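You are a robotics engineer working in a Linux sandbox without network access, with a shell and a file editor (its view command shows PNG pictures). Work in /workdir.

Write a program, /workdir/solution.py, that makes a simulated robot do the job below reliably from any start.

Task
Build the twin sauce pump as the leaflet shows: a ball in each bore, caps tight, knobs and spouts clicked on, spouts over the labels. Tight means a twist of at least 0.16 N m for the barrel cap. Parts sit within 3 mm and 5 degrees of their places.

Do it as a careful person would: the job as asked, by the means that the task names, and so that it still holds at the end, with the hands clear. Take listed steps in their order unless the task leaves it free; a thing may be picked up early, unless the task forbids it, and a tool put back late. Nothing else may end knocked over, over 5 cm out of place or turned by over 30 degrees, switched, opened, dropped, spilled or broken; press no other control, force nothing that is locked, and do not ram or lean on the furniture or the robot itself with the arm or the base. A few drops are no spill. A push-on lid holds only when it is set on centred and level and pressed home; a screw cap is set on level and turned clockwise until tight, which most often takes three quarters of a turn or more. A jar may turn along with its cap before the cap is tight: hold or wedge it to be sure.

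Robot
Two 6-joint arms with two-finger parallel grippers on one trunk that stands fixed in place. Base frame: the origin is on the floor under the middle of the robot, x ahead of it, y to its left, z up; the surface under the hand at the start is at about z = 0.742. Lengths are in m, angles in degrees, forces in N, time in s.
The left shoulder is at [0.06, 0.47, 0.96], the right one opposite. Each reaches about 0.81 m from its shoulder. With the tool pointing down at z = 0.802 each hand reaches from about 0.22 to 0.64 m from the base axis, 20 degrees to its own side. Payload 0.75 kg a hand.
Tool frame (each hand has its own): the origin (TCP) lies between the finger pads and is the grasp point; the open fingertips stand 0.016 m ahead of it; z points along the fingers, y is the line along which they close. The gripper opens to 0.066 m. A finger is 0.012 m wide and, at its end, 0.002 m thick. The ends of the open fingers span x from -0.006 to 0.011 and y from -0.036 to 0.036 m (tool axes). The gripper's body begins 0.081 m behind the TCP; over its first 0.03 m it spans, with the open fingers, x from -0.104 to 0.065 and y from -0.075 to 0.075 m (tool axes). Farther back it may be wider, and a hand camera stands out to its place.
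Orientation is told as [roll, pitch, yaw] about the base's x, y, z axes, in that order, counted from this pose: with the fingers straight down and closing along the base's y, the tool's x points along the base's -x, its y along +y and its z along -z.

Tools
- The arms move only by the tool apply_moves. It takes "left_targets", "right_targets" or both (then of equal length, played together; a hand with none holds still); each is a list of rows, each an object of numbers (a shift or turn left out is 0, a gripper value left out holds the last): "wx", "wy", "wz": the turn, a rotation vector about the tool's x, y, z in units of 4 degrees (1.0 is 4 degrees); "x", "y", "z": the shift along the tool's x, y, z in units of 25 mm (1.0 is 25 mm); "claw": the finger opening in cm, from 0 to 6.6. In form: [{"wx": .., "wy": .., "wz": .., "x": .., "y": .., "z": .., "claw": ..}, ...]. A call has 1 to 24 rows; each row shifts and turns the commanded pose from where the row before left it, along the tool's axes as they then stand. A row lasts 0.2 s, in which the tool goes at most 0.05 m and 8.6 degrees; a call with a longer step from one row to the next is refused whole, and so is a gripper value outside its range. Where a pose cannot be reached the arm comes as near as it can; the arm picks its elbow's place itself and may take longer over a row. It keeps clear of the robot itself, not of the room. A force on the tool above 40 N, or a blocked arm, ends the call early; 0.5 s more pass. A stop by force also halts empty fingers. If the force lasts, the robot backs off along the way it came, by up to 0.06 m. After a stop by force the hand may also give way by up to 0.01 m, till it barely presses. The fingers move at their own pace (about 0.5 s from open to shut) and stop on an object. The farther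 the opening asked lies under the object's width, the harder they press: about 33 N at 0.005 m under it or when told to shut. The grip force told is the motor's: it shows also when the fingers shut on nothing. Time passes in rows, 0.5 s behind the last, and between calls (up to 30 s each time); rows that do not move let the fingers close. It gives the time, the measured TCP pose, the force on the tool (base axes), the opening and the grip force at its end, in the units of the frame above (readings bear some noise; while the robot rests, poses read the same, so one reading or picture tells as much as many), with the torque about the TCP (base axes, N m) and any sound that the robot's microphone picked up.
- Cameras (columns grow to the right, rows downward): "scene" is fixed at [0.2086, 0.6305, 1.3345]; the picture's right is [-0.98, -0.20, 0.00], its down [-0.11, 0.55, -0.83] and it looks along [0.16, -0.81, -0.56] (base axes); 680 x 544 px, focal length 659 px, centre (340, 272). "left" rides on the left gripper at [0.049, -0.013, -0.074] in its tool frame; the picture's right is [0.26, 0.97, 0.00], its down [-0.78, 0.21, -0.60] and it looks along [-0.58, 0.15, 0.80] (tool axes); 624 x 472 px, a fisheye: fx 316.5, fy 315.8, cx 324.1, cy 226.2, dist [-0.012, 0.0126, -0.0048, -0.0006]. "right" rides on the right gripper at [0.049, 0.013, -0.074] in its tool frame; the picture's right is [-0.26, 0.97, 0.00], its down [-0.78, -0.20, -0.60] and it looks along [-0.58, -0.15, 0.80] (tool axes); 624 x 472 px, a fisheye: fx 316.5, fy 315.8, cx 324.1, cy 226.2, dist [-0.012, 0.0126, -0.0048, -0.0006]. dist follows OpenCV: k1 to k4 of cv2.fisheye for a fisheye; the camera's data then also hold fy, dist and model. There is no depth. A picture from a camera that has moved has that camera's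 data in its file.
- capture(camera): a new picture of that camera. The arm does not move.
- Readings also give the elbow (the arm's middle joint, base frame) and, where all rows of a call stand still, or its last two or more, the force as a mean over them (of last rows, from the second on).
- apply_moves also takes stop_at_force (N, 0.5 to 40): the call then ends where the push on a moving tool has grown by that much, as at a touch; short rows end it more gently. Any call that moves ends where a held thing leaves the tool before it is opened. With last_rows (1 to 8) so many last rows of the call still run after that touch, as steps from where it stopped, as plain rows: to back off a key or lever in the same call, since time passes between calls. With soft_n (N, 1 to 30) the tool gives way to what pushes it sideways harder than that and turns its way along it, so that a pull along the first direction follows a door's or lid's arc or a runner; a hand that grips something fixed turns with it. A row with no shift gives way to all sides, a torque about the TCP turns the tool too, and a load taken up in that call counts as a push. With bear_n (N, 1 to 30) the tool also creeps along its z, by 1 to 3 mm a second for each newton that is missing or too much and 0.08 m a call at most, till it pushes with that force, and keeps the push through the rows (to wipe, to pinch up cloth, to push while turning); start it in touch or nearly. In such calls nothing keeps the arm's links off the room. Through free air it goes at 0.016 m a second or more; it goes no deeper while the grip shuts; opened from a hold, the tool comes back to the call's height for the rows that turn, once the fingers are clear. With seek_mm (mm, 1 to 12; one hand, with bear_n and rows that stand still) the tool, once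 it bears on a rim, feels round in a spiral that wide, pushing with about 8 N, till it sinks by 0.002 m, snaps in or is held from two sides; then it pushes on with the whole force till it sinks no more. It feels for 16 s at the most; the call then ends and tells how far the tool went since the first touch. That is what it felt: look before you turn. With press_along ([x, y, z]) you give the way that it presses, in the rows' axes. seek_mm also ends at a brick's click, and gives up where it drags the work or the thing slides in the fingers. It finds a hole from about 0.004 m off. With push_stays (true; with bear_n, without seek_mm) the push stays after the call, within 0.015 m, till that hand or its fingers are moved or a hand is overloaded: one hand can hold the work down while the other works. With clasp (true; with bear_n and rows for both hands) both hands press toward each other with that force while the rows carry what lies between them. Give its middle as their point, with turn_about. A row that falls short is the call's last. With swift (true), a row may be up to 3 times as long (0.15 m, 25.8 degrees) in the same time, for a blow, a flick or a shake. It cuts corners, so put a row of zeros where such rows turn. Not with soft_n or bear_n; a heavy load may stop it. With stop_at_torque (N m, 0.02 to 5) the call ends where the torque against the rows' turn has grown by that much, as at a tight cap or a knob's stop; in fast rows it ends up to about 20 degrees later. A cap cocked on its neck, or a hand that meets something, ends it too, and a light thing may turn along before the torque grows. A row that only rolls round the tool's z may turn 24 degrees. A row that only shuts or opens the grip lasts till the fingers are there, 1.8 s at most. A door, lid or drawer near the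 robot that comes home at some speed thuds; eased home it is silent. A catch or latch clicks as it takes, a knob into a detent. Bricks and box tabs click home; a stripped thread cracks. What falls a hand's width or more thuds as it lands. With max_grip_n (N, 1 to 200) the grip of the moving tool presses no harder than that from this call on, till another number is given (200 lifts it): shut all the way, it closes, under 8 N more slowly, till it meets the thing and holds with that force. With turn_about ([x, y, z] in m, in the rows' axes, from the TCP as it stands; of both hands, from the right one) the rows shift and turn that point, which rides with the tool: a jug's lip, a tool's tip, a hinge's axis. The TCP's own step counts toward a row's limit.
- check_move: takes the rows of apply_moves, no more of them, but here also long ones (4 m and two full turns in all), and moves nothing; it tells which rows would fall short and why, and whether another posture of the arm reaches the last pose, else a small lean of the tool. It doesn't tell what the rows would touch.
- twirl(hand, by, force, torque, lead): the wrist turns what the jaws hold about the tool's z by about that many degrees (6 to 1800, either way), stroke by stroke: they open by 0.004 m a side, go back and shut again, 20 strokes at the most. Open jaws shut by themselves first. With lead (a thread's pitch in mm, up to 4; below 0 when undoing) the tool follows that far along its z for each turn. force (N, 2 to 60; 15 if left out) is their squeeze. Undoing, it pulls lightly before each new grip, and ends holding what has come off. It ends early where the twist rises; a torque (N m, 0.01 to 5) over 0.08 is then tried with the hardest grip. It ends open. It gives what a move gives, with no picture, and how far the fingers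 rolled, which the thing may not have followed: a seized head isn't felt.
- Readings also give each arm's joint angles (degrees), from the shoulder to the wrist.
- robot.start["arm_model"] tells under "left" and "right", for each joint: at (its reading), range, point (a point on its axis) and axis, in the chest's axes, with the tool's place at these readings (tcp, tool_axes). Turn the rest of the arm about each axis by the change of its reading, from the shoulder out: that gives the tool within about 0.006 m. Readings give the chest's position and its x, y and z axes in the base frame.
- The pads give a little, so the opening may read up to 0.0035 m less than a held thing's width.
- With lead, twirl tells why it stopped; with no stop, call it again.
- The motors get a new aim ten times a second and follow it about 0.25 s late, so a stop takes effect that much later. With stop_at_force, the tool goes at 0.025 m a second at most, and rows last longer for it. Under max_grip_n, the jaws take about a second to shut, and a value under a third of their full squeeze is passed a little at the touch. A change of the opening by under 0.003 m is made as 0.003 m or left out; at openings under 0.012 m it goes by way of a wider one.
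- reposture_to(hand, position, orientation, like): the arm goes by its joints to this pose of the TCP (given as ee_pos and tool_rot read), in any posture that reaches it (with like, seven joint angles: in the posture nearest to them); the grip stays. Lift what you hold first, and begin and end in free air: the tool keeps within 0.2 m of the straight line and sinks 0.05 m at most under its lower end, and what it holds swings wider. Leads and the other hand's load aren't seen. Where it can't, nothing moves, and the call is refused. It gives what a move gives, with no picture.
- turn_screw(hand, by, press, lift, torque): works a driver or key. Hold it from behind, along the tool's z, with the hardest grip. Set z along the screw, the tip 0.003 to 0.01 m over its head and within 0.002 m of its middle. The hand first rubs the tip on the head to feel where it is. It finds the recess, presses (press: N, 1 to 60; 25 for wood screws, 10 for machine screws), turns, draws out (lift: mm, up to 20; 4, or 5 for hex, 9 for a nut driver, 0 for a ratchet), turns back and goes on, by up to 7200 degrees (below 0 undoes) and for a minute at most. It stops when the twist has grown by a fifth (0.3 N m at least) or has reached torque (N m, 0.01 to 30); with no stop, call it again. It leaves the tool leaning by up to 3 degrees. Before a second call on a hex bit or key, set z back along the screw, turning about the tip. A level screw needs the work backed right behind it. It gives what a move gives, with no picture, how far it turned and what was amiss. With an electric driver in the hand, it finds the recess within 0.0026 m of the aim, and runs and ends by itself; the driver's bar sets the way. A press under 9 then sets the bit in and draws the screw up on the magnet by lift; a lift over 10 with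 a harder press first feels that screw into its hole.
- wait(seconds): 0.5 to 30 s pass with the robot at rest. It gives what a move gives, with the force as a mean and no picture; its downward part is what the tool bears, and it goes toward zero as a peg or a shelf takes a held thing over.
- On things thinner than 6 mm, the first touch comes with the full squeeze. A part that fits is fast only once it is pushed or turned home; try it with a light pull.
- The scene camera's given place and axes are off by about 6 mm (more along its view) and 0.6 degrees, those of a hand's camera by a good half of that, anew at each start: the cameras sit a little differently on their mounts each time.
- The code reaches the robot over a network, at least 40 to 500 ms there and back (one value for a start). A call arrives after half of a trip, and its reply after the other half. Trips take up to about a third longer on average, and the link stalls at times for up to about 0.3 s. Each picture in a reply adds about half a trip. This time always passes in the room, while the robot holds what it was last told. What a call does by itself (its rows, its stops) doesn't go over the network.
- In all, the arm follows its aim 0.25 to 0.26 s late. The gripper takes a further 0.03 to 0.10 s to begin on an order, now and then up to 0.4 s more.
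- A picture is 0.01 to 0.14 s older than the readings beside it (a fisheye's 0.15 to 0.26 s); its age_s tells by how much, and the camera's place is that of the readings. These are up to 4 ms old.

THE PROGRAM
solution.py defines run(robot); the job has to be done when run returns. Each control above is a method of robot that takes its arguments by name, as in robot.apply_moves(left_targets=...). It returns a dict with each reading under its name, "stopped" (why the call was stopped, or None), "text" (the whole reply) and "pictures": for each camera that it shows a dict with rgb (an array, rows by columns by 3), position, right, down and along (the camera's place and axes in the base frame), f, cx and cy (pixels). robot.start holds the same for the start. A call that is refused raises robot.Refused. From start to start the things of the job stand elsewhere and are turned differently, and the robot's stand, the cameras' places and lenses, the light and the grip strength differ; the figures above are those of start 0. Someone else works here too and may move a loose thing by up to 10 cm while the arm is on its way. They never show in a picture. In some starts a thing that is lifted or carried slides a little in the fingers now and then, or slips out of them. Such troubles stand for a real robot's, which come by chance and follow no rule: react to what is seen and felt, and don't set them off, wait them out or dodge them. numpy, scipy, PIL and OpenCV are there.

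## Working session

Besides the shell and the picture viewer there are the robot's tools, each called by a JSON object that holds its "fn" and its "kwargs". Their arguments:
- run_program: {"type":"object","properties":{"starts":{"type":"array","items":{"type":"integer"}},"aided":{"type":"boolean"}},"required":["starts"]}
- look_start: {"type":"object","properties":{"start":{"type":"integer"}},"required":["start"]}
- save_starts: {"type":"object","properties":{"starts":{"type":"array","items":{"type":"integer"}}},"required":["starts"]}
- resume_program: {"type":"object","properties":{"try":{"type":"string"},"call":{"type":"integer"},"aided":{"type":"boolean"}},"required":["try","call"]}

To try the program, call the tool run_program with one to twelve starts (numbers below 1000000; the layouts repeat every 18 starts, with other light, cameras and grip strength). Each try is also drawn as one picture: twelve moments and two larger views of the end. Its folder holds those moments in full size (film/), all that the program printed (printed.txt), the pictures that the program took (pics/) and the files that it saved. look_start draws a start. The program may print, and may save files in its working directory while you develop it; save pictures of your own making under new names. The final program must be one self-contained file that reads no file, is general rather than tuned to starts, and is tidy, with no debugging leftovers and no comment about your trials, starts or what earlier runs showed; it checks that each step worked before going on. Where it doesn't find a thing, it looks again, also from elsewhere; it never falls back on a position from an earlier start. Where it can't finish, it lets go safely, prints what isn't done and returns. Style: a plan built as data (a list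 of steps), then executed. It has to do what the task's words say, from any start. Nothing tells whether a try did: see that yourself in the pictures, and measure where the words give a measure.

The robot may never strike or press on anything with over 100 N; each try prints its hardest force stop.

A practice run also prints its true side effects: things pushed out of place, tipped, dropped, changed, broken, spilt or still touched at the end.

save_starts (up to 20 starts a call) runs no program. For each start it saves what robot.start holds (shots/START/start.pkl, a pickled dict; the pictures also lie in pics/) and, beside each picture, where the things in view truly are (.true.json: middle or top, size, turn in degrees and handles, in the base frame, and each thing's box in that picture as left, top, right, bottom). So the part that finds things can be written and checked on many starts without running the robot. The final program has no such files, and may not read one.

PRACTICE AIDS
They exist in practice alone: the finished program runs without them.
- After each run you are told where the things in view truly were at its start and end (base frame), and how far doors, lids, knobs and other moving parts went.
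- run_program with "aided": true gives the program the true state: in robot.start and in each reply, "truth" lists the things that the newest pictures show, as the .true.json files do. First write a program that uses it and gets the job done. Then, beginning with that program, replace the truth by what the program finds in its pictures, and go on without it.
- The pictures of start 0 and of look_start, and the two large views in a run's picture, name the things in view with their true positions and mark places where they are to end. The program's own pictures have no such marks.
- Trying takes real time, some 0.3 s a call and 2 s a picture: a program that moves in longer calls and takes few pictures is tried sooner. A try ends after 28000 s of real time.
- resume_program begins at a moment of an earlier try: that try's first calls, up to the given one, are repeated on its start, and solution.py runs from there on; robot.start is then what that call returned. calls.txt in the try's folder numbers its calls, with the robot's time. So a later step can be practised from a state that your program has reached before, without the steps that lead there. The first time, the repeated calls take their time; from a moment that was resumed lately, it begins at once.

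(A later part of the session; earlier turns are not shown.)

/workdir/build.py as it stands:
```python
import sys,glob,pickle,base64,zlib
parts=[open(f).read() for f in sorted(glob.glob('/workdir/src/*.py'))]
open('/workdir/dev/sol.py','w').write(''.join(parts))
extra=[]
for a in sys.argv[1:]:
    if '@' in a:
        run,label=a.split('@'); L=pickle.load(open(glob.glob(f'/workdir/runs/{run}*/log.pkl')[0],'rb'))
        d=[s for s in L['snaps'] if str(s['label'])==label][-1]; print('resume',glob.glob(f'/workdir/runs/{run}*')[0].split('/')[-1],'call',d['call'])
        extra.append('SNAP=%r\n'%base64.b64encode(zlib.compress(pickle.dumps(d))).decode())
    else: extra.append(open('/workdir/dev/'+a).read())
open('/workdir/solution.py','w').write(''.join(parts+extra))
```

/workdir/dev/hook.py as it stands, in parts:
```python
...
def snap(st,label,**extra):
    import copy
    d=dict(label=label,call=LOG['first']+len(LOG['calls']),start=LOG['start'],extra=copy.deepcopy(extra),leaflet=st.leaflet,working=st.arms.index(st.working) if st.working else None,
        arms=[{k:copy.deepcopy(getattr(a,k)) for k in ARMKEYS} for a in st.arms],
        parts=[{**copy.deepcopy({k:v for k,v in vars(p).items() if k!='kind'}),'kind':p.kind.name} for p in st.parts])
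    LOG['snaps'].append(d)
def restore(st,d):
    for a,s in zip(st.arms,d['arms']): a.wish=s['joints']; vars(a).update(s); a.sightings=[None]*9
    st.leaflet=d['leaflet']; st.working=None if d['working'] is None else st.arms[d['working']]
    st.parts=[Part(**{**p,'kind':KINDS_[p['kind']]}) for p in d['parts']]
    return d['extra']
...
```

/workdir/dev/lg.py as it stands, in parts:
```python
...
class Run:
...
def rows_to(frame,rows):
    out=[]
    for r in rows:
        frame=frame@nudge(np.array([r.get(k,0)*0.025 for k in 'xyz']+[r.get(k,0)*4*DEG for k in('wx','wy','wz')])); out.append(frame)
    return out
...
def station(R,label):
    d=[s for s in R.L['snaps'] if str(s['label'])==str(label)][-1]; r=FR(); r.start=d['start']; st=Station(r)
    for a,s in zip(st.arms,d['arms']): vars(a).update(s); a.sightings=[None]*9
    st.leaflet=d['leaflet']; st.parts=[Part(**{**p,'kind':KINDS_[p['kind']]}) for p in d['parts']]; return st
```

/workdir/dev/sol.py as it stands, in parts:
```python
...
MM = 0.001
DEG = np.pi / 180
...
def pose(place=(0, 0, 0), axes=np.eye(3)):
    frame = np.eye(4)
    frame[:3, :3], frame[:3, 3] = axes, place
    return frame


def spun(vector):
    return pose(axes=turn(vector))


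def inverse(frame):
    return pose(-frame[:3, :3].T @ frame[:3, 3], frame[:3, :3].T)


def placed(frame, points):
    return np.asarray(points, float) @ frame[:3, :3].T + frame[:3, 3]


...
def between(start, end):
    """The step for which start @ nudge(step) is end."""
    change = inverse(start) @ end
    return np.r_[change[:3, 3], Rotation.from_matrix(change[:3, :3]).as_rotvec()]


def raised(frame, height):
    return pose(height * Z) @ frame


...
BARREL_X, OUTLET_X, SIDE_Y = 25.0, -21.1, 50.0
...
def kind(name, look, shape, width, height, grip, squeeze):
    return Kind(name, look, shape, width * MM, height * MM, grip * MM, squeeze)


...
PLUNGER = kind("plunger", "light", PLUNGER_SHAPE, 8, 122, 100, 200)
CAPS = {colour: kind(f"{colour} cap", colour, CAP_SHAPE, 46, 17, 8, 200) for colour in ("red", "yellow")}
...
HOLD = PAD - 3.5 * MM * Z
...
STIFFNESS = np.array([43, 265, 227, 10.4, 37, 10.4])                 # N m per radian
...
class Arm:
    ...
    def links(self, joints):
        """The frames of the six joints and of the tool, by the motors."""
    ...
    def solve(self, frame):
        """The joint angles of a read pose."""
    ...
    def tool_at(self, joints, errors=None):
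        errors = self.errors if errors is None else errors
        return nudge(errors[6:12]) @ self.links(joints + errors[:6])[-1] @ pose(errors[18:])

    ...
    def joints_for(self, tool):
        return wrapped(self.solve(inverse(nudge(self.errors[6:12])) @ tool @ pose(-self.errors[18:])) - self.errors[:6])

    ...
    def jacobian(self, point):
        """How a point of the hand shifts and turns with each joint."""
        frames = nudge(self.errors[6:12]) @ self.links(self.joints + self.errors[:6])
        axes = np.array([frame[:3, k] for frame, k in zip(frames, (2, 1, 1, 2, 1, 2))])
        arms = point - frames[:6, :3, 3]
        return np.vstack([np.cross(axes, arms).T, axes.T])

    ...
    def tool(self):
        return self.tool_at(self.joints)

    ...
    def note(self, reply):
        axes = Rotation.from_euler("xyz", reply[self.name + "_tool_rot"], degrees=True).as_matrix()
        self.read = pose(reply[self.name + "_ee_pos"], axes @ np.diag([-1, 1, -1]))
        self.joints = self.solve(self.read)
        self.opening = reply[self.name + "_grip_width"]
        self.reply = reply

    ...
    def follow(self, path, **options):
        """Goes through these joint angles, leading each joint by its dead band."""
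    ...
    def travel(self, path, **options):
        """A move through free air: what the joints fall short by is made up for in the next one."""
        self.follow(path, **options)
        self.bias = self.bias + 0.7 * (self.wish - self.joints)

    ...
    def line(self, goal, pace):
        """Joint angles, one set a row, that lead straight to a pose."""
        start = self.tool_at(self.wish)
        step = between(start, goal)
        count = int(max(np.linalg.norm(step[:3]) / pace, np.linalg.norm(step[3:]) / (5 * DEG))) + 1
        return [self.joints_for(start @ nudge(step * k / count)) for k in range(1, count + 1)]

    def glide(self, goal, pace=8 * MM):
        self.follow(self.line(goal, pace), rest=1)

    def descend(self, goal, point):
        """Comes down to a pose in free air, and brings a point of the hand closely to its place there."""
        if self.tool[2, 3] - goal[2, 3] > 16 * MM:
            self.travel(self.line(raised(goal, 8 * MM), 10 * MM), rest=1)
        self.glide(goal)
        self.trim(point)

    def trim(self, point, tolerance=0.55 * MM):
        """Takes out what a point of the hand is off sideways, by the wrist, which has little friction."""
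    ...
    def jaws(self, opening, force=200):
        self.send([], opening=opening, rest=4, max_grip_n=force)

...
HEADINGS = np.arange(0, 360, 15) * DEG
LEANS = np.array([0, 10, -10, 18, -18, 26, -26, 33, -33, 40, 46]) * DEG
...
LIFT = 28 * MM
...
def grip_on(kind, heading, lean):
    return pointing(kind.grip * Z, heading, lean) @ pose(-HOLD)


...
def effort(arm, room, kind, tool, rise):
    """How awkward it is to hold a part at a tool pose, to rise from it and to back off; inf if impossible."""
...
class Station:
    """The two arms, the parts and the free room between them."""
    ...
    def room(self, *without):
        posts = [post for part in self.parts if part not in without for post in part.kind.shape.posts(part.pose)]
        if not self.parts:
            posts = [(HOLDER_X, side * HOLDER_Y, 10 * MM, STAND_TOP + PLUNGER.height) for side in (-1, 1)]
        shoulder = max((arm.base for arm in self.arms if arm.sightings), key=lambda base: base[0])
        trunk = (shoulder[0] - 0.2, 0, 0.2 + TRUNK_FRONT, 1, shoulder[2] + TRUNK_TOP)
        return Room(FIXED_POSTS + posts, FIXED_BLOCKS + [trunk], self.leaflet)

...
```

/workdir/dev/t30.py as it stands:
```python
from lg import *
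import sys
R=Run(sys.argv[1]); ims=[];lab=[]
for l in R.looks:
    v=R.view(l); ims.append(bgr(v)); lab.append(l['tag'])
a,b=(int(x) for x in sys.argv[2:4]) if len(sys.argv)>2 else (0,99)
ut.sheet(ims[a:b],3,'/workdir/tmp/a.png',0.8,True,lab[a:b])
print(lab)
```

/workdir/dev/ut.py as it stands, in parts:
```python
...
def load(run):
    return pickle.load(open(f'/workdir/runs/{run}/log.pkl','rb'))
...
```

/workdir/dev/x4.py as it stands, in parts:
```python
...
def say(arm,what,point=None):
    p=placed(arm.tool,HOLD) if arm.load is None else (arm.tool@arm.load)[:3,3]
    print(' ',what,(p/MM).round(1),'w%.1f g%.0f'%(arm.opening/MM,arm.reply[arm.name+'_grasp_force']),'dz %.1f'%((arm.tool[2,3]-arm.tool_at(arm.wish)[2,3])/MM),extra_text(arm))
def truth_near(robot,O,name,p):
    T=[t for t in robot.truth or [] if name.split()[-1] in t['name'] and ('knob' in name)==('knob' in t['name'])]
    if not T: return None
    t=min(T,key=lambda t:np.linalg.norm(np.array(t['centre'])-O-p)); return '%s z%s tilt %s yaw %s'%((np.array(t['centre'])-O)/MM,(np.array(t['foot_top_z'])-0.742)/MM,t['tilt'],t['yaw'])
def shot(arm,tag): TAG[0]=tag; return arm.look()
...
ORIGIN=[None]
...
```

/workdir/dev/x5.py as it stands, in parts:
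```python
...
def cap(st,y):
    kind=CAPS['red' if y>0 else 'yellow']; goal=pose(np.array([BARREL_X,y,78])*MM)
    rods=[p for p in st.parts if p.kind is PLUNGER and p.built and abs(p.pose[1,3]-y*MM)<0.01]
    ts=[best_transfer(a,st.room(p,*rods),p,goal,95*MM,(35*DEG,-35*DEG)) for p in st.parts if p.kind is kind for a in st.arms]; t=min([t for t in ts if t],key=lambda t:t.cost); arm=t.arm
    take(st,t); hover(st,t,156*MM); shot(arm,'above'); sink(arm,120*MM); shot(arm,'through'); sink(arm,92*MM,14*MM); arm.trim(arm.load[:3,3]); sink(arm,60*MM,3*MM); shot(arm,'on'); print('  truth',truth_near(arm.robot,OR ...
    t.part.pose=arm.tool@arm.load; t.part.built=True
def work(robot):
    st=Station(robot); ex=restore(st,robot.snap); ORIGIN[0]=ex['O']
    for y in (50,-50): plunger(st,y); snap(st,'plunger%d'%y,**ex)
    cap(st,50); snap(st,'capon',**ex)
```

```bash
cd /workdir/dev && cat > t31.py <<'E'
from lg import *
import sys
R=Run('023'); R0=Run('020'); st=station(R0,'spout50'); a=st.arms[0]; aim=a.aim
for i,(n,kw,d) in enumerate(R.calls[:34]):
    if 'left_targets' in kw:
        fr=rows_to(aim,kw['left_targets']); aim=fr[-1]; a.note(d); c=a.solve(aim)
        print(i,len(fr),'cmd',c/DEG,'err',(a.joints-c)/DEG,'z %.1f'%(a.tool[2,3]/MM),d['left_ft_force'])
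E
python3 t31.py
```

```text
0 4 cmd [-56.02  62.8   37.78   6.43  60.72 -39.28] err [ 0.14  1.59  0.04  0.33  0.1  -0.25] z 95.3 [0.6, -1.5, -5.2]
1 11 cmd [-31.95  41.67  70.16   1.46  40.13  -3.92] err [ 0.19  1.37 -0.04 -0.31  0.11 -0.23] z 143.2 [9.4, -6.0, -3.3]
3 5 cmd [-32.04  48.57  64.93   1.16  39.48  -3.03] err [ 0.23 -0.23  0.25 -0.45  0.49 -0.03] z 121.1 [-10.7, 6.3, 0.9]
4 2 cmd [-32.13  49.35  65.99   1.32  38.35  -3.13] err [ 0.2  -0.26 -0.44 -0.45  0.2   0.19] z 113.1 [1.0, -0.6, 3.4]
5 4 cmd [-32.13  48.99  65.84   1.25  38.75  -3.15] err [ 0.19  0.09 -0.18 -0.37 -0.09  0.37] z 112.4 [-1.4, 1.8, 1.5]
6 4 cmd [-32.13  48.81  65.77   1.21  38.93  -3.34] err [ 0.15  0.31 -0.2  -0.51 -0.02  0.3 ] z 112.2 [1.9, -0.4, -0.5]
7 4 cmd [-32.13  48.72  65.73   1.45  39.01  -3.45] err [ 0.17  0.39 -0.17 -0.54  0.31  0.54] z 111.7 [-2.8, 1.4, -0.6]
8 4 cmd [-32.13  48.68  65.71   1.43  38.77  -3.58] err [ 0.18  0.42 -0.14 -0.61  0.45  0.66] z 111.9 [-0.7, 0.5, -0.4]
9 4 cmd [-32.13  48.66  65.7    1.44  38.61  -3.66] err [ 0.07  0.39  0.14 -0.17 -0.18  0.29] z 112.0 [6.1, -3.4, 0.1]
10 2 cmd [-32.11  50.96  64.3    1.45  38.09  -3.63] err [ 0.11 -0.24  0.38 -0.74  0.21  0.57] z 102.2 [-9.8, 5.8, 3.1]
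11 4 cmd [-32.11  50.96  64.3    1.45  38.09  -3.63] err [ 0.11 -0.22  0.33 -0.74  0.23  0.57] z 102.2 [-6.4, 3.4, 1.9]
12 5 cmd [-32.1   47.19  62.77   1.21  42.11  -3.35] err [ 0.11  1.51  0.68 -0.5  -0.27  0.4 ] z 125.5 [2.8, -1.9, -7.0]
14 10 cmd [-52.14  60.94  26.92   3.19  65.84  -8.22] err [-0.19  0.55 -1.27 -0.01  1.21 -0.06] z 197.6 [-8.2, 12.1, -2.8]
16 2 cmd [-51.71  59.98  30.44   2.77  63.1   -7.8 ] err [ 0.05  1.59 -1.59  0.    1.32  0.04] z 179.1 [10.6, -14.4, 1.7]
17 2 cmd [-51.75  59.59  32.03   2.66  61.4   -7.8 ] err [ 0.01  1.71 -0.47  0.06  0.37 -0.2 ] z 167.9 [17.3, -21.3, -0.8]
18 4 cmd [-51.75  59.33  31.88   2.64  60.98  -7.69] err [-0.03  1.77 -0.2   0.19  0.48 -0.03] z 169.8 [12.9, -17.3, -1.0]
19 4 cmd [-51.75  59.19  31.8    2.64  60.79  -7.88] err [-0.03  1.93 -0.23  0.14  0.34  0.19] z 170.7 [16.2, -18.8, -0.3]
20 4 cmd [-51.75  59.13  31.77   2.68  60.94  -8.08] err [-0.01  1.83 -0.2   0.06  0.35  0.08] z 172.4 [6.5, -9.4, -4.2]
21 4 cmd [-51.75  59.1   31.75   2.69  61.03  -7.99] err [ 0.    1.74 -0.02 -0.03  0.12  0.4 ] z 172.9 [15.8, -20.2, -1.7]
22 4 cmd [-51.75  59.08  31.74   2.75  61.15  -8.22] err [-0.02  1.68  0.05 -0.    0.01  0.03] z 173.4 [14.6, -19.1, -2.6]
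24 3 cmd [-51.75  59.92  33.67   2.8   59.37  -8.34] err [ 0.02  0.87  0.19 -0.03 -0.22  0.08] z 162.0 [10.3, -13.4, -0.1]
25 3 cmd [-51.75  60.16  35.14   2.86  57.67  -8.45] err [ 0.04  0.7   0.39 -0.06 -0.45  0.21] z 153.0 [10.2, -12.0, 0.5]
26 3 cmd [-51.75  60.49  36.44   2.92  56.05  -8.57] err [ 0.04  0.43  0.12 -0.2  -0.02  0.33] z 147.3 [4.6, -6.2, 0.8]
27 3 cmd [-51.75  60.89  37.59   2.98  54.49  -8.68] err [ 0.08  0.03 -0.21 -0.1   0.41  0.  ] z 143.4 [-11.3, 14.4, -1.3]
28 3 cmd [-51.75  61.37  38.61   3.05  53.    -8.79] err [ 0.05  0.02 -0.97 -0.08  0.98  0.02] z 137.8 [0.0, -0.1, 3.2]
29 4 cmd [-51.75  61.37  38.61   3.05  53.    -8.79] err [ 0.07  0.02 -0.77 -0.08  0.78  0.02] z 136.7 [1.6, -2.3, 3.3]
30 8 cmd [-51.68  57.49  31.11   2.66  61.63  -8.46] err [ 0.    1.92 -0.25 -0.09  0.37  0.1 ] z 193.7 [2.9, -3.0, -5.7]
32 4 cmd [-51.68  57.49  31.11   2.66  61.63  -8.46] err [ 0.03  1.55 -0.2  -0.03  0.19  0.13] z 197.9 [3.3, -5.5, -3.7]
33 5 cmd [-50.14  56.96  34.16  -0.93  61.18   0.34] err [-0.03  1.28  0.48  0.26 -0.46 -0.43] z 183.1 [16.4, -19.6, 0.4]
```

```bash
cd /workdir/dev && cat > t31.py <<'E'
from lg import *
import sys
R=Run('023'); R0=Run('020'); st=station(R0,'spout50'); a=st.arms[0]; aim=a.aim; print(a.lengths)
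for i,(n,kw,d) in enumerate(R.calls[:34]):
    if 'left_targets' in kw:
        fr=rows_to(aim,kw['left_targets']); aim=fr[-1]; a.note(d); c=a.solve(aim)
        E=a.errors; a.errors=np.zeros(21); J=a.jacobian(a.read[:3,3]); a.errors=E
        tau=J.T@np.r_[d['left_ft_force'],d['left_wrist_torque']]
        ct=a.joints-tau/STIFFNESS; dd=between(aim,a.links(ct)[-1]); dd=np.r_[aim[:3,:3]@dd[:3]/MM,aim[:3,:3]@dd[3:]/DEG]
        print(i,len(fr),'err',(a.joints-c)/DEG,'tau/kp',tau/STIFFNESS/DEG,'rest',(ct-c)/DEG,dd)
E
python3 t31.py
```

```text
[np.float64(0.30579309998755694), np.float64(0.3000435635037019), np.float64(0.19972213197339947)]
0 4 err [ 0.14  1.59  0.04  0.33  0.1  -0.25] tau/kp [-0.38  0.61  0.3  -1.35 -0.38 -0.08] rest [ 0.53  0.98 -0.26  1.68  0.48 -0.17] [ 7.75  8.18 -9.03  1.88 -0.67  0.43]
1 11 err [ 0.19  1.37 -0.04 -0.31  0.11 -0.23] tau/kp [-0.13  0.26 -0.5  -0.74 -2.42 -0.39] rest [0.32 1.11 0.45 0.43 2.53 0.15] [ -7.55   9.79 -17.75   2.58   3.22   0.08]
3 5 err [ 0.23 -0.23  0.25 -0.45  0.49 -0.03] tau/kp [-0.2   0.2   0.92 -0.03  3.73  0.12] rest [ 0.43 -0.43 -0.67 -0.42 -3.24 -0.14] [13.64 -4.38 14.39 -2.7  -3.44  0.67]
4 2 err [ 0.2  -0.26 -0.44 -0.45  0.2   0.19] tau/kp [ 0.01 -0.4  -0.33 -0.32 -0.38 -0.17] rest [ 0.18  0.15 -0.11 -0.13  0.58  0.36] [-0.42  2.21 -1.75  0.37  0.5  -0.07]
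5 4 err [ 0.19  0.09 -0.18 -0.37 -0.09  0.37] tau/kp [ 0.64 -0.15  0.02  0.46  0.36 -0.08] rest [-0.45  0.24 -0.2  -0.83 -0.45  0.45] [-1.77 -6.6  -0.5  -0.69 -0.05 -0.51]
6 4 err [ 0.15  0.31 -0.2  -0.51 -0.02  0.3 ] tau/kp [ 0.51 -0.03 -0.16  0.49 -0.82  0.04] rest [-0.36  0.34 -0.04 -1.    0.79  0.26] [-5.6  -3.47 -4.46 -0.09  1.35 -0.17]
7 4 err [ 0.17  0.39 -0.17 -0.54  0.31  0.54] tau/kp [-0.3   0.1   0.24  0.28  0.62  0.46] rest [ 0.47  0.29 -0.41 -0.82 -0.3   0.07] [ 3.81  1.29  0.06 -0.83  0.02  0.74]
8 4 err [ 0.18  0.42 -0.14 -0.61  0.45  0.66] tau/kp [-0.04  0.12  0.16  0.58  0.65  0.51] rest [ 0.22  0.3  -0.29 -1.19 -0.2   0.16] [ 1.2  -1.13 -0.97 -0.96  0.38  0.57]
9 4 err [ 0.07  0.39  0.14 -0.17 -0.18  0.29] tau/kp [ 0.27 -0.11 -0.48  0.18 -1.52 -0.07] rest [-0.2   0.5   0.62 -0.35  1.33  0.36] [ -8.56   2.2  -11.09   1.19   2.16  -0.35]
10 2 err [ 0.11 -0.24  0.38 -0.74  0.21  0.57] tau/kp [-0.23 -0.09  0.63  0.3   2.92  0.37] rest [ 0.35 -0.15 -0.25 -1.04 -2.72  0.2 ] [ 9.18 -4.11  7.68 -2.39 -2.19  0.57]
11 4 err [ 0.11 -0.22  0.33 -0.74  0.23  0.57] tau/kp [-0.42 -0.04  0.42 -0.19  1.95  0.16] rest [ 0.53 -0.18 -0.09 -0.54 -1.72  0.4 ] [ 7.44  0.4   5.23 -1.32 -1.52  0.37]
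12 5 err [ 0.11  1.51  0.68 -0.5  -0.27  0.4 ] tau/kp [-0.11  0.77  0.32  0.18 -0.44  0.14] rest [ 0.22  0.74  0.36 -0.68  0.18  0.26] [ -2.41   2.37 -10.34   0.24   1.35   0.23]
14 10 err [-0.19  0.55 -1.27 -0.01  1.21 -0.06] tau/kp [ 0.97  0.46  0.89  0.58  4.49 -0.04] rest [-1.16  0.09 -2.16 -0.59 -3.28 -0.02] [ -2.59 -22.25  19.34  -4.61  -2.77  -1.34]
16 2 err [ 0.05  1.59 -1.59  0.    1.32  0.04] tau/kp [-0.67 -0.32 -0.91  0.06 -4.77  0.02] rest [ 0.72  1.91 -0.67 -0.06  6.08  0.02] [ -5.21  19.88 -25.23   5.68   4.6    1.  ]
17 2 err [ 0.01  1.71 -0.47  0.06  0.37 -0.2 ] tau/kp [ 0.09 -0.14 -1.23  0.02 -7.31 -0.32] rest [-0.07  1.85  0.76  0.04  7.69  0.13] [-18.12  22.76 -35.52   8.15   6.28   0.17]
18 4 err [-0.03  1.77 -0.2   0.19  0.48 -0.03] tau/kp [-0.68  0.01 -0.86 -0.2  -5.25  0.01] rest [ 0.65  1.76  0.66  0.39  5.73 -0.04] [ -6.67  22.71 -32.14   6.6    4.77   0.95]
19 4 err [-0.03  1.93 -0.23  0.14  0.34  0.19] tau/kp [ 0.66 -0.11 -1.07  0.94 -6.19  0.08] rest [-0.69  2.04  0.84 -0.8   6.53  0.11] [-23.31  13.78 -37.72   6.97   6.37  -0.5 ]
20 4 err [-0.01  1.83 -0.2   0.06  0.35  0.08] tau/kp [-0.79  0.44 -0.2  -1.01 -2.96  0.02] rest [0.78 1.39 0.01 1.07 3.31 0.06] [  2.7   16.69 -20.66   4.36   2.07   0.89]
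21 4 err [ 0.    1.74 -0.02 -0.03  0.12  0.4 ] tau/kp [-0.38  0.05 -1.02  0.4  -6.52  0.33] rest [ 0.38  1.69  1.   -0.43  6.64  0.07] [-13.42  22.35 -34.87   7.06   6.1    0.62]
22 4 err [-0.02  1.68  0.05 -0.    0.01  0.03] tau/kp [-0.58  0.19 -0.86 -0.66 -6.   -0.06] rest [0.56 1.49 0.91 0.66 6.01 0.09] [ -7.61  23.78 -31.12   7.02   4.69   0.78]
24 3 err [ 0.02  0.87  0.19 -0.03 -0.22  0.08] tau/kp [-0.36 -0.13 -0.79  0.07 -4.27  0.11] rest [ 0.38  1.    0.98 -0.11  4.06 -0.03] [ -7.48  16.34 -23.55   4.66   3.83   0.61]
25 3 err [ 0.04  0.7   0.39 -0.06 -0.45  0.21] tau/kp [ 0.34 -0.23 -0.83  0.5  -4.04 -0.05] rest [-0.3   0.93  1.22 -0.57  3.59  0.26] [-14.31  10.43 -23.79   4.25   3.89  -0.32]
26 3 err [ 0.04  0.43  0.12 -0.2  -0.02  0.33] tau/kp [-0.3  -0.18 -0.45 -0.26 -1.92  0.03] rest [0.34 0.61 0.57 0.07 1.9  0.3 ] [ -2.23   9.65 -13.53   2.55   1.76   0.16]
27 3 err [ 0.08  0.03 -0.21 -0.1   0.41  0.  ] tau/kp [ 0.23  0.41  1.08 -0.54  4.78 -0.17] rest [-0.15 -0.38 -1.29  0.44 -4.37  0.17] [ 10.54 -15.12  20.98  -4.43  -4.1   -0.6 ]
28 3 err [ 0.05  0.02 -0.97 -0.08  0.98  0.02] tau/kp [-0.06 -0.39 -0.24 -0.42  0.02 -0.16] rest [ 0.11  0.4  -0.73  0.34  0.97  0.18] [ 1.38  1.95 -1.13  0.77  0.07 -0.06]
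29 4 err [ 0.07  0.02 -0.77 -0.08  0.78  0.02] tau/kp [-0.19 -0.46 -0.42  0.18 -0.86  0.18] rest [ 0.26  0.48 -0.35 -0.26  1.63 -0.16] [-0.91  4.98 -5.72  1.19  1.34  0.53]
30 8 err [ 0.    1.92 -0.25 -0.09  0.37  0.1 ] tau/kp [ 0.32  0.72  0.3   0.63 -0.79  0.15] rest [-0.32  1.2  -0.55 -0.72  1.16 -0.05] [ -5.8   -1.95 -11.97   0.97   1.7   -0.24]
32 4 err [ 0.03  1.55 -0.2  -0.03  0.19  0.13] tau/kp [-0.79  0.43  0.01 -1.39 -1.67 -0.27] rest [ 0.82  1.11 -0.2   1.37  1.87  0.4 ] [  7.32  12.84 -14.15   3.15   0.53   0.6 ]
33 5 err [-0.03  1.28  0.48  0.26 -0.46 -0.43] tau/kp [ 0.06 -0.18 -1.22  0.63 -6.71  0.4 ] rest [-0.1   1.46  1.71 -0.38  6.25 -0.83] [-19.02  19.03 -35.95   6.79   6.58   0.57]
```

```bash
cd /workdir/dev && cat > t32.py <<'E'
from lg import *
R=Run('023'); st=station(R,'plunger-50')
for p in st.parts: print(p.kind.name,p.pose[:3,3]/MM,p.built)
k=CAPS['red']; p=[p for p in st.parts if p.kind is k][0]
rods=[q for q in st.parts if q.kind is PLUNGER and q.pose[1,3]>0]
goal=pose(np.array([BARREL_X,50,78])*MM); room=st.room(p,*rods); t0=time.time()
for a in st.arms:
    for lean in LEANS:
        g=[grip_on(k,h,lean) for h in HEADINGS]
        tk=np.array([effort(a,room,k,p.pose@x,LIFT) for x in g]); s1=np.array([effort(a,room,k,goal@x,95*MM) for x in g]); s0=np.array([effort(a,room,k,goal@x,20*MM) for x in g])
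        print(a.name,round(lean/DEG),'%.1f %.1f'%(tk.min(),s1.min()),(s0<np.inf).sum(),'elbow',[int(a.joints_for(raised(goal@x,z))[2]/DEG) for x in [g[s1.argmin()]] for z in(0,0.095)],a.base)
print(time.time()-t0)
E
python3 t32.py
```

```text
plunger [25. 50. 30.] True
spring [-52. 203.   0.] False
red collar [-152.   59.    0.] False
plunger [ 25. -50.  30.] True
spring [ 159. -177.    0.] False
yellow collar [  20. -149.    0.] False
red cap [111.  37.   0.] False
knob [-112.  -50.    0.] False
spout [-25.74  50.65  31.96] True
yellow cap [ -35. -258.    0.] False
knob [-102. -142.    0.] False
spout [-169.68 -144.4    24.43] False
left 0 inf inf 0 elbow [0, 0] [-0.39  0.56  0.22]
left 10 inf inf 0 elbow [0, 0] [-0.39  0.56  0.22]
left -10 inf inf 0 elbow [0, 0] [-0.39  0.56  0.22]
left 18 inf inf 0 elbow [0, 0] [-0.39  0.56  0.22]
left -18 inf inf 0 elbow [0, 0] [-0.39  0.56  0.22]
left 26 inf 0.5 5 elbow [39, 27] [-0.39  0.56  0.22]
left -26 inf 0.8 4 elbow [39, 27] [-0.39  0.56  0.22]
left 33 inf 0.1 6 elbow [51, 43] [-0.39  0.56  0.22]
left -33 inf 0.4 6 elbow [49, 42] [-0.39  0.56  0.22]
left 40 inf 0.3 8 elbow [55, 49] [-0.39  0.56  0.22]
left 46 inf 0.4 7 elbow [60, 55] [-0.39  0.56  0.22]
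right 0 inf inf 0 elbow [0, 0] [-0.4  -0.38  0.22]
right 10 inf 1.2 7 elbow [37, 22] [-0.4  -0.38  0.22]
right -10 inf 0.9 7 elbow [41, 28] [-0.4  -0.38  0.22]
right 18 inf 0.1 9 elbow [51, 41] [-0.4  -0.38  0.22]
right -18 inf 0.3 5 elbow [50, 41] [-0.4  -0.38  0.22]
right 26 inf 0.2 7 elbow [58, 50] [-0.4  -0.38  0.22]
right -26 inf 0.4 7 elbow [53, 45] [-0.4  -0.38  0.22]
right 33 inf 0.3 5 elbow [65, 59] [-0.4  -0.38  0.22]
right -33 inf 0.4 5 elbow [47, 39] [-0.4  -0.38  0.22]
right 40 inf 0.4 5 elbow [71, 66] [-0.4  -0.38  0.22]
right 46 inf 0.5 5 elbow [52, 47] [-0.4  -0.38  0.22]
0.47482919692993164
```

```bash
cd /workdir && python3 - <<'E'
s=open('dev/x5.py').read()
s=s[:s.index('def work')]+'''
def work(robot):
    st=Station(robot); ex=restore(st,robot.snap); ORIGIN[0]=ex['O']
    t=cap(st,-50); snap(st,'capon',**ex); arm=t.arm; C=pose(np.array([BARREL_X,-50,0])*MM)
    for stroke in range(12):
        tool=arm.tool_at(arm.wish)
        for k in range(1,4):
            arm.follow([arm.joints_for(C@spun(-(20*k-a)*DEG*Z)@inverse(C)@tool) for a in(15,10,5,0)],rest=2); r=Rotation.from_matrix(arm.tool_at(arm.wish)[:3,:3]@arm.tool[:3,:3].T).as_rotvec()/DEG
            say(arm,'turn %d %d lag %s T %s'%(stroke,k,r,arm.reply[arm.name+'_wrist_torque']))
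            if r[2]<-2.5: break
        shot(arm,'turned'); print('  truth',truth_near(arm.robot,ORIGIN[0],'cap',C[:3,3]+0.08*Z))
        if r[2]<-2.5: break
        arm.jaws(58*MM); arm.follow([arm.joints_for(C@spun(-a*DEG*Z)@inverse(C)@tool) for a in np.arange(54,-1,-6)]); arm.trim(arm.load[:3,3]); arm.jaws(0)
    snap(st,'tight',**ex)
'''
s=s.replace("t.part.pose=arm.tool@arm.load; t.part.built=True\n","t.part.pose=arm.tool@arm.load; t.part.built=True; return t\n").replace("(35*DEG,-35*DEG)","(-60*DEG,)")
open('dev/x5.py','w').write(s)
E
python3 build.py hook.py x4.py x5.py 023_start0@plunger-50
```

```text
resume 023_start0 call 293
```

{"fn": "resume_program", "kwargs": {"try": "023_start0", "call": 293, "aided": true}}

```text
start 0: the program ran to its end; ended at 703 s after 142 calls; force stops 0; side effects: sauce cap1 is still touched; picture: runs/024_start0/film.png
truly, at the start (base frame, m): valve ball middle [0.321, 0.178, 0.749], turned -19.0 degrees; valve ball middle [0.617, -0.178, 0.749], turned 89.0 degrees; plunger middle [0.57, 0.155, 0.815], turned 90.0 degrees; return spring middle [0.398, 0.113, 0.76], turned 58.0 degrees; portion collar middle [0.298, -0.031, 0.748], turned 19.0 degrees; valve ball middle [0.508, 0.088, 0.749], turned 154.0 degrees; valve ball middle [0.343, -0.026, 0.749], turned 22.0 degrees; plunger middle [0.57, -0.335, 0.815], turned 90.0 degrees; return spring middle [0.609, -0.267, 0.76], turned 130.0 degrees; portion collar middle [0.47, -0.239, 0.748], turned 120.0 degrees; barrel cap middle [0.561, -0.053, 0.75], turned 80.0 degrees; plunger knob middle [0.338, -0.14, 0.754], turned -64.0 degrees; spout middle [0.339, 0.094, 0.754], turned -85.0 degrees; barrel cap middle [0.415, -0.348, 0.75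], turned -5.0 degrees; plunger knob middle [0.348, -0.232, 0.754], turned 13.0 degrees; spout middle [0.293, -0.215, 0.754], turned 5.0 degrees
truly, at the end (base frame, m): valve ball middle [0.428, -0.14, 0.761], turned 75.0 degrees; plunger middle [0.475, -0.041, 0.833], turned 80.0 degrees; return spring middle [0.398, 0.113, 0.76], turned 58.0 degrees; portion collar middle [0.298, -0.031, 0.748], turned 19.0 degrees; plunger middle [0.474, -0.14, 0.833], turned 104.0 degrees; return spring middle [0.609, -0.267, 0.76], turned 130.0 degrees; portion collar middle [0.47, -0.239, 0.748], turned 120.0 degrees; barrel cap middle [0.561, -0.053, 0.75], turned 80.0 degrees; plunger knob middle [0.338, -0.14, 0.754], turned -64.0 degrees; spout middle [0.414, -0.041, 0.802], turned -88.0 degrees; barrel cap middle [0.474, -0.141, 0.825], turned 19.0 degrees; plunger knob middle [0.348, -0.232, 0.754], turned 13.0 degrees; spout middle [0.293, -0.215, 0.754], turned 5.0 degrees; twin pump body middle [0.449, -0.09, 0.785], turned -91.0 degrees; twin sauce pump leaflet middle [0.739, -0.09, 0.875], turned -90.0 degrees; juice beaker middle [0.495, -0.458, 0.778], turned 90.0 degrees
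 T [-0.42, -0.05, 0.08] [ 24.9 -51.8  71.7] w43.4 g33 dz -2.3 
  truth [ 23. -51.  86.] z[78. 95.] tilt 0 yaw 74.0
  turn 5 1 lag [ 0.06  0.81 -0.19] T [-0.27, 0.32, 0.06] [ 25.4 -50.6  72.8] w43.4 g33 dz -1.2 
  turn 5 2 lag [ 0.3   0.63 -0.09] T [0.0, 0.04, 0.0] [ 25.7 -50.9  72.4] w43.4 g33 dz -1.6 
  turn 5 3 lag [0.39 0.52 0.03] T [-0.07, 0.02, 0.05] [ 25.2 -51.9  72.4] w43.4 g33 dz -1.6 
  truth [ 23. -51.  86.] z[77. 94.] tilt 0 yaw 14.0
  turn 6 1 lag [ 0.44  0.91 -0.3 ] T [-0.13, 0.1, 0.06] [ 25.1 -50.6  73.3] w43.6 g32 dz -0.6 
  turn 6 2 lag [ 0.36  1.23 -0.37] T [-0.15, -0.3, 0.09] [ 25.2 -51.4  73. ] w43.4 g33 dz -0.9 
  turn 6 3 lag [ 0.47  1.16 -0.36] T [-0.91, 0.44, 0.1] [ 25.1 -51.7  72.8] w43.4 g32 dz -1.1 
  truth [ 24. -51.  85.] z[77. 94.] tilt 0 yaw -45.0
  turn 7 1 lag [ 0.44  1.32 -0.38] T [-0.26, 0.01, 0.07] [ 25.6 -50.7  72.7] w43.4 g33 dz -1.2 
  turn 7 2 lag [ 0.46  1.34 -0.86] T [-0.61, -0.02, 0.1] [ 25.6 -51.1  72.3] w43.4 g33 dz -1.6 
  turn 7 3 lag [ 0.51  1.26 -0.76] T [-0.87, 0.42, 0.09] [ 25.5 -51.9  72.1] w43.4 g33 dz -1.8 
  truth [ 24. -51.  85.] z[76. 93.] tilt 0 yaw -104.0
  turn 8 1 lag [ 0.44  1.73 -0.36] T [-0.08, -0.14, 0.06] [ 25.2 -50.6  71.9] w43.4 g33 dz -2.0 
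  turn 8 2 lag [ 0.67  1.42 -0.96] T [-0.58, -0.02, 0.06] [ 25.3 -51.1  72. ] w43.4 g33 dz -1.9 
  turn 8 3 lag [ 0.6   1.44 -0.85] T [-0.5, -0.01, 0.09] [ 25.2 -51.7  71.6] w43.4 g33 dz -2.3 
  truth [ 24. -51.  84.] z[76. 93.] tilt 0 yaw -164.0
  turn 9 1 lag [ 0.49  1.54 -0.47] T [-0.39, 0.35, 0.01] [ 25.3 -50.6  71.9] w43.7 g32 dz -2.0 
  turn 9 2 lag [ 0.56  1.33 -0.86] T [-0.59, 0.18, 0.08] [ 25.2 -51.2  71.9] w43.7 g32 dz -2.0 
  turn 9 3 lag [ 0.56  1.35 -0.75] T [-0.48, 0.12, 0.08] [ 25.  -51.7  71.7] w43.6 g32 dz -2.2 
  truth [ 24. -51.  84.] z[75. 92.] tilt 0 yaw 137.0
  turn 10 1 lag [ 0.27  1.6  -0.76] T [-0.03, -0.24, 0.02] [ 24.7 -50.4  72.4] w43.4 g33 dz -1.5 
  turn 10 2 lag [ 0.29  1.66 -1.05] T [-0.64, 0.15, 0.1] [ 25.  -50.9  72.5] w43.4 g33 dz -1.4 
  turn 10 3 lag [ 0.33  1.57 -0.75] T [-0.65, 0.18, 0.09] [ 24.9 -51.4  72.2] w43.4 g32 dz -1.7 
  truth [ 24. -51.  83.] z[75. 92.] tilt 0 yaw 77.0
  turn 11 1 lag [ 0.29  1.9  -0.55] T [-0.57, 0.29, 0.07] [ 25.2 -50.7  72. ] w43.8 g32 dz -1.9 
  turn 11 2 lag [ 0.41  1.84 -0.74] T [-0.7, 0.48, 0.04] [ 25.2 -51.1  71.8] w43.8 g33 dz -2.1 
  turn 11 3 lag [ 0.53  1.84 -2.14] T [-0.72, 0.77, 0.24] [ 25.2 -51.6  71.7] w43.7 g32 dz -2.2 
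  truth [ 24. -51.  83.] z[74. 91.] tilt 0 yaw 19.0
```

```bash
cd /workdir/dev && head -62 ../runs/024_start0/printed.txt | cut -c1-150; python3 t30.py 024 0 9
```

```text
yellow cap right lean 0 miss [-0.16  0.02  0.27]
  shut [ -35. -258.    0.] w44.8 g33 dz 0.1 
  hover [ 25.3 -49.8 157.5] w44.8 g33 dz 1.5 
  sink [ 24.8 -50.4 150.5] w44.8 g33 dz 0.5 
  sink [ 25.2 -50.1 144.7] w44.8 g33 dz 0.7 
  sink [ 24.6 -50.7 138.4] w44.8 g33 dz 0.4 
  sink [ 24.8 -50.5 132.3] w44.8 g33 dz 0.3 
  sink [ 25.2 -50.3 126.6] w44.8 g33 dz 0.7 
  sink [ 25.7 -50.1 120.4] w44.8 g33 dz 0.4 
  sink [ 25.9 -50.  106.7] w44.8 g34 dz 0.7 
  sink [ 26.  -49.9  92.6] w44.8 g33 dz 0.6 
  sink [ 24.8 -50.2  88.1] w44.8 g33 dz -0.9 
  sink [ 24.8 -50.2  86.1] w44.8 g33 dz 0.1 
  sink [ 25.3 -49.8  82.8] w44.8 g33 dz -0.2 
  sink [ 25.  -49.6  80.1] w44.8 g33 dz 0.1 
  sink [ 25.1 -49.6  80.1] w44.8 g33 dz 3.1 
  sink [ 25.3 -49.6  80. ] w44.8 g33 dz 6.0 
  truth [ 25. -50.  89.] z[80. 97.] tilt 0 yaw 10.0
  turn 0 1 lag [ 0.08  0.3  -0.33] T [-0.1, 0.23, 0.06] [ 25.5 -50.2  79.7] w44.8 g33 dz 5.7 
  turn 0 2 lag [-0.03  0.37 -0.41] T [-0.48, 0.1, 0.08] [ 25.5 -50.2  79.6] w44.8 g33 dz 5.6 
  turn 0 3 lag [-0.1   0.43 -0.1 ] T [-0.13, 0.31, 0.05] [ 25.6 -50.6  79.3] w44.8 g33 dz 5.4 
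  truth [ 25. -50.  88.] z[80. 97.] tilt 0 yaw -50.0
  turn 1 1 lag [-0.06  0.06 -0.11] T [-0.05, 0.28, 0.05] [ 25.1 -50.2  72. ] w44.2 g33 dz -2.0 
  turn 1 2 lag [-0.07 -0.03 -0.1 ] T [0.07, 0.12, 0.03] [ 24.9 -50.   71.5] w44.2 g33 dz -2.5 
  turn 1 3 lag [-0.05  0.29  0.22] T [0.19, -0.08, 0.01] [ 24.9 -50.1  71.6] w44.0 g32 dz -2.4 
  truth [ 25. -50.  88.] z[79. 96.] tilt 0 yaw -110.0
  turn 2 1 lag [ 0.11  0.22 -0.51] T [0.08, 0.09, 0.08] [ 24.3 -50.5  72.8] w44.2 g33 dz -1.2 
  turn 2 2 lag [ 0.15  0.16 -0.5 ] T [0.16, 0.3, -0.02] [ 24.1 -50.2  72.7] w44.2 g33 dz -1.3 
  turn 2 3 lag [ 0.09  0.14 -0.68] T [-0.53, 0.32, 0.0] [ 23.9 -49.7  72.4] w44.0 g33 dz -1.6 
  truth [ 25. -50.  87.] z[79. 96.] tilt 0 yaw -169.0
  turn 3 1 lag [ 0.33  0.58 -0.5 ] T [0.15, -0.35, 0.09] [ 24.6 -50.3  70.8] w43.9 g33 dz -3.2 
  turn 3 2 lag [ 0.37  0.33 -0.29] T [0.07, -0.07, 0.05] [ 24.  -50.5  70.7] w43.9 g33 dz -3.3 
  turn 3 3 lag [ 0.22  0.41 -0.67] T [-0.61, 0.29, 0.06] [ 23.6 -50.9  70.4] w43.8 g32 dz -3.6 
  truth [ 24. -51.  87.] z[78. 95.] tilt 0 yaw 133.0
  turn 4 1 lag [ 0.23  0.55 -0.3 ] T [-0.22, 0.29, 0.07] [ 25.1 -50.5  72. ] w43.4 g33 dz -2.0 
  turn 4 2 lag [ 0.21  0.75 -0.18] T [-0.05, -0.05, 0.0] [ 25.2 -51.3  71.7] w43.4 g33 dz -2.3 
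  turn 4 3 lag [ 0.35  0.45 -0.37] T [-0.42, -0.05, 0.08] [ 24.9 -51.8  71.7] w43.4 g33 dz -2.3 
  truth [ 23. -51.  86.] z[78. 95.] tilt 0 yaw 74.0
  turn 5 1 lag [ 0.06  0.81 -0.19] T [-0.27, 0.32, 0.06] [ 25.4 -50.6  72.8] w43.4 g33 dz -1.2 
  turn 5 2 lag [ 0.3   0.63 -0.09] T [0.0, 0.04, 0.0] [ 25.7 -50.9  72.4] w43.4 g33 dz -1.6 
  turn 5 3 lag [0.39 0.52 0.03] T [-0.07, 0.02, 0.05] [ 25.2 -51.9  72.4] w43.4 g33 dz -1.6 
  truth [ 23. -51.  86.] z[77. 94.] tilt 0 yaw 14.0
  turn 6 1 lag [ 0.44  0.91 -0.3 ] T [-0.13, 0.1, 0.06] [ 25.1 -50.6  73.3] w43.6 g32 dz -0.6 
  turn 6 2 lag [ 0.36  1.23 -0.37] T [-0.15, -0.3, 0.09] [ 25.2 -51.4  73. ] w43.4 g33 dz -0.9 
  turn 6 3 lag [ 0.47  1.16 -0.36] T [-0.91, 0.44, 0.1] [ 25.1 -51.7  72.8] w43.4 g32 dz -1.1 
  truth [ 24. -51.  85.] z[77. 94.] tilt 0 yaw -45.0
  turn 7 1 lag [ 0.44  1.32 -0.38] T [-0.26, 0.01, 0.07] [ 25.6 -50.7  72.7] w43.4 g33 dz -1.2 
  turn 7 2 lag [ 0.46  1.34 -0.86] T [-0.61, -0.02, 0.1] [ 25.6 -51.1  72.3] w43.4 g33 dz -1.6 
  turn 7 3 lag [ 0.51  1.26 -0.76] T [-0.87, 0.42, 0.09] [ 25.5 -51.9  72.1] w43.4 g33 dz -1.8 
  truth [ 24. -51.  85.] z[76. 93.] tilt 0 yaw -104.0
  turn 8 1 lag [ 0.44  1.73 -0.36] T [-0.08, -0.14, 0.06] [ 25.2 -50.6  71.9] w43.4 g33 dz -2.0 
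  turn 8 2 lag [ 0.67  1.42 -0.96] T [-0.58, -0.02, 0.06] [ 25.3 -51.1  72. ] w43.4 g33 dz -1.9 
  turn 8 3 lag [ 0.6   1.44 -0.85] T [-0.5, -0.01, 0.09] [ 25.2 -51.7  71.6] w43.4 g33 dz -2.3 
  truth [ 24. -51.  84.] z[76. 93.] tilt 0 yaw -164.0
  turn 9 1 lag [ 0.49  1.54 -0.47] T [-0.39, 0.35, 0.01] [ 25.3 -50.6  71.9] w43.7 g32 dz -2.0 
  turn 9 2 lag [ 0.56  1.33 -0.86] T [-0.59, 0.18, 0.08] [ 25.2 -51.2  71.9] w43.7 g32 dz -2.0 
  turn 9 3 lag [ 0.56  1.35 -0.75] T [-0.48, 0.12, 0.08] [ 25.  -51.7  71.7] w43.6 g32 dz -2.2 
  truth [ 24. -51.  84.] z[75. 92.] tilt 0 yaw 137.0
  turn 10 1 lag [ 0.27  1.6  -0.76] T [-0.03, -0.24, 0.02] [ 24.7 -50.4  72.4] w43.4 g33 dz -1.5 
  turn 10 2 lag [ 0.29  1.66 -1.05] T [-0.64, 0.15, 0.1] [ 25.  -50.9  72.5] w43.4 g33 dz -1.4 
  turn 10 3 lag [ 0.33  1.57 -0.75] T [-0.65, 0.18, 0.09] [ 24.9 -51.4  72.2] w43.4 g32 dz -1.7 
  truth [ 24. -51.  83.] z[75. 92.] tilt 0 yaw 77.0
['over yellow cap', 'held yellow cap', 'hover yellow cap', 'above', 'through', 'on', 'turned', 'turned', 'turned', 'turned', 'turned', 'turned', 'turned', 'turned', 'turned', 'turned', 'turned', 'turned']
```

View /workdir/tmp/a.png

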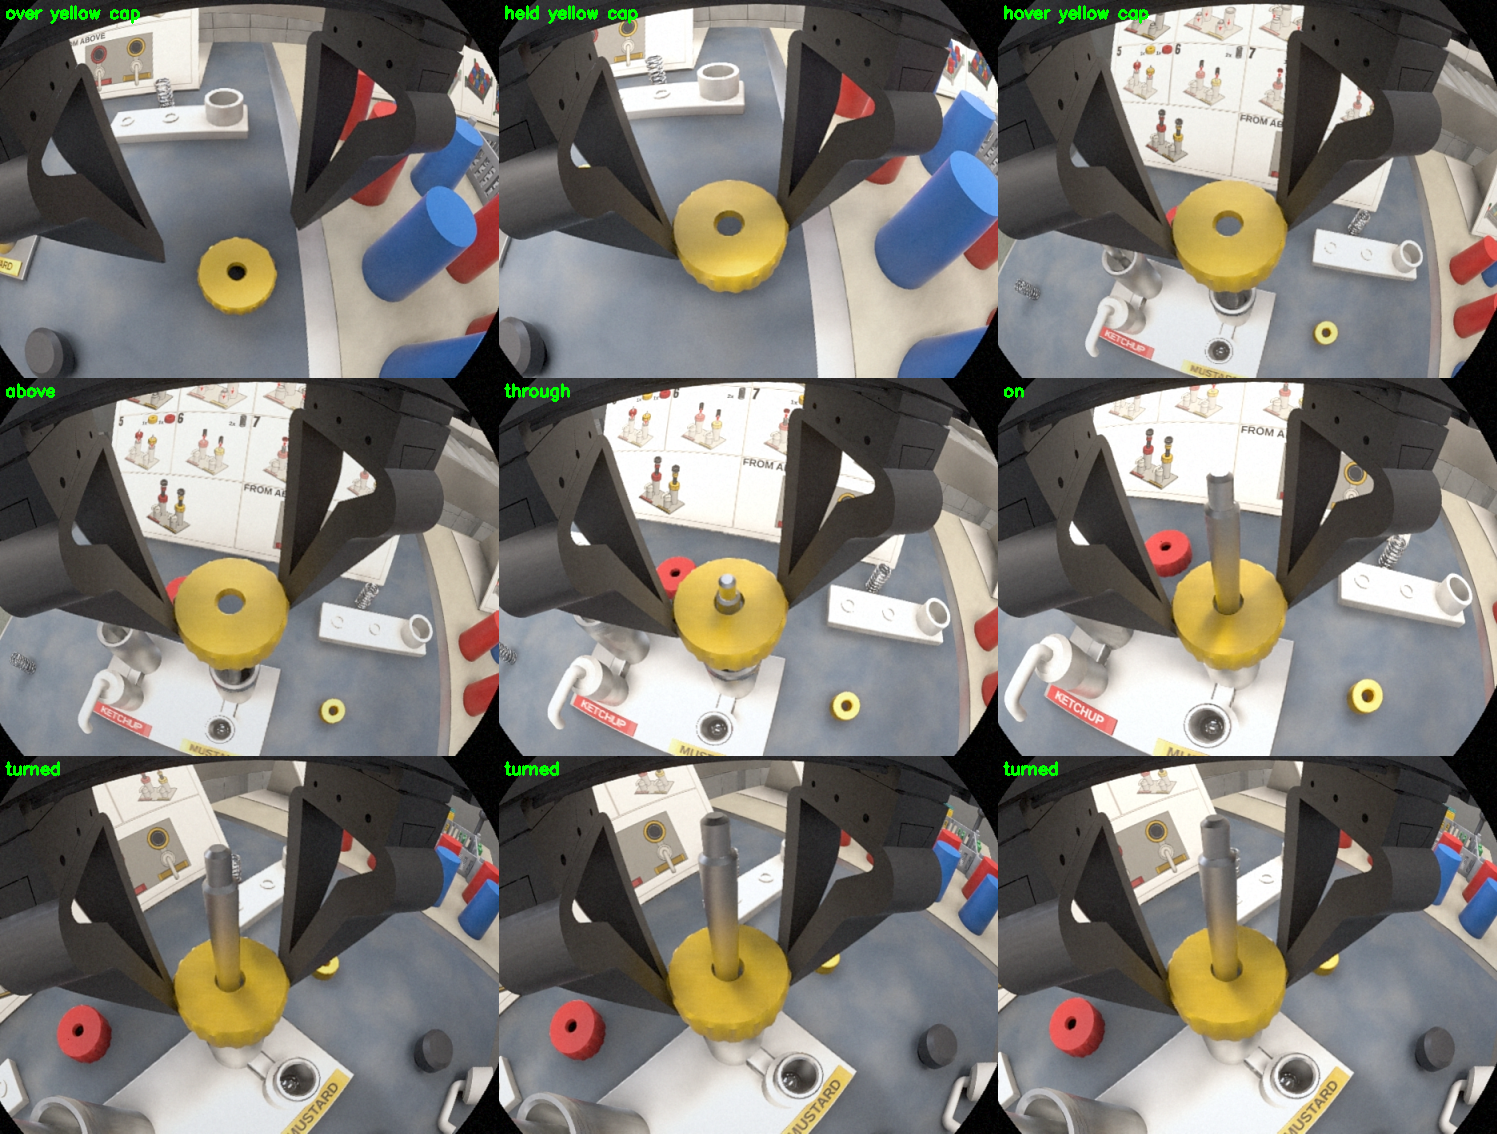

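```bash
cd /workdir && python3 - <<'E'
s=open('dev/x5.py').read()
s=s[:s.index('def work')]+'''
def tr(robot,name):
    return [(np.round((np.array(t['centre'])-ORIGIN[0])/MM).tolist(),t['yaw'],t['tilt']) for t in robot.truth if name in t['name'] and np.hypot(*(np.array(t['centre'])-ORIGIN[0])[:2])<0.07]
def work(robot):
    st=Station(robot); ex=restore(st,robot.snap); ORIGIN[0]=ex['O']; arm=st.arms[1]; C=pose(np.array([24,-51,0])*MM)
    arm.jaws(58*MM); tool=arm.tool_at(arm.wish); tool=raised(C@spun(30*DEG*Z)@inverse(C)@tool,2*MM); tool=pose(C[:3,3]-placed(tool,HOLD)*[1,1,0])@tool
    arm.bias[3:]=0; arm.travel(arm.line(raised(tool,15*MM),5*MM)); arm.travel(arm.line(raised(tool,8*MM),5*MM)); arm.descend(tool,HOLD); arm.jaws(0); say(arm,'shut'); tool=raised(tool,-10*MM); arm.glide(tool)
    for k in range(1,20):
        arm.follow([arm.joints_for(C@spun(-(1.5*k)*DEG*Z)@inverse(C)@tool)],rest=2); r=Rotation.from_matrix(arm.tool_at(arm.wish)[:3,:3]@arm.tool[:3,:3].T).as_rotvec()/DEG
        shot(arm,'turned'); say(arm,'turn %.1f lag %s T %s %s %s'%(1.5*k,r,arm.reply[arm.name+'_wrist_torque'][2],tr(robot,'cap'),tr(robot,'spout')))
'''
open('dev/x5.py','w').write(s)
E
python3 build.py hook.py x4.py x5.py 024_start0@tight
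```

```text
resume 024_start0 call 435
```

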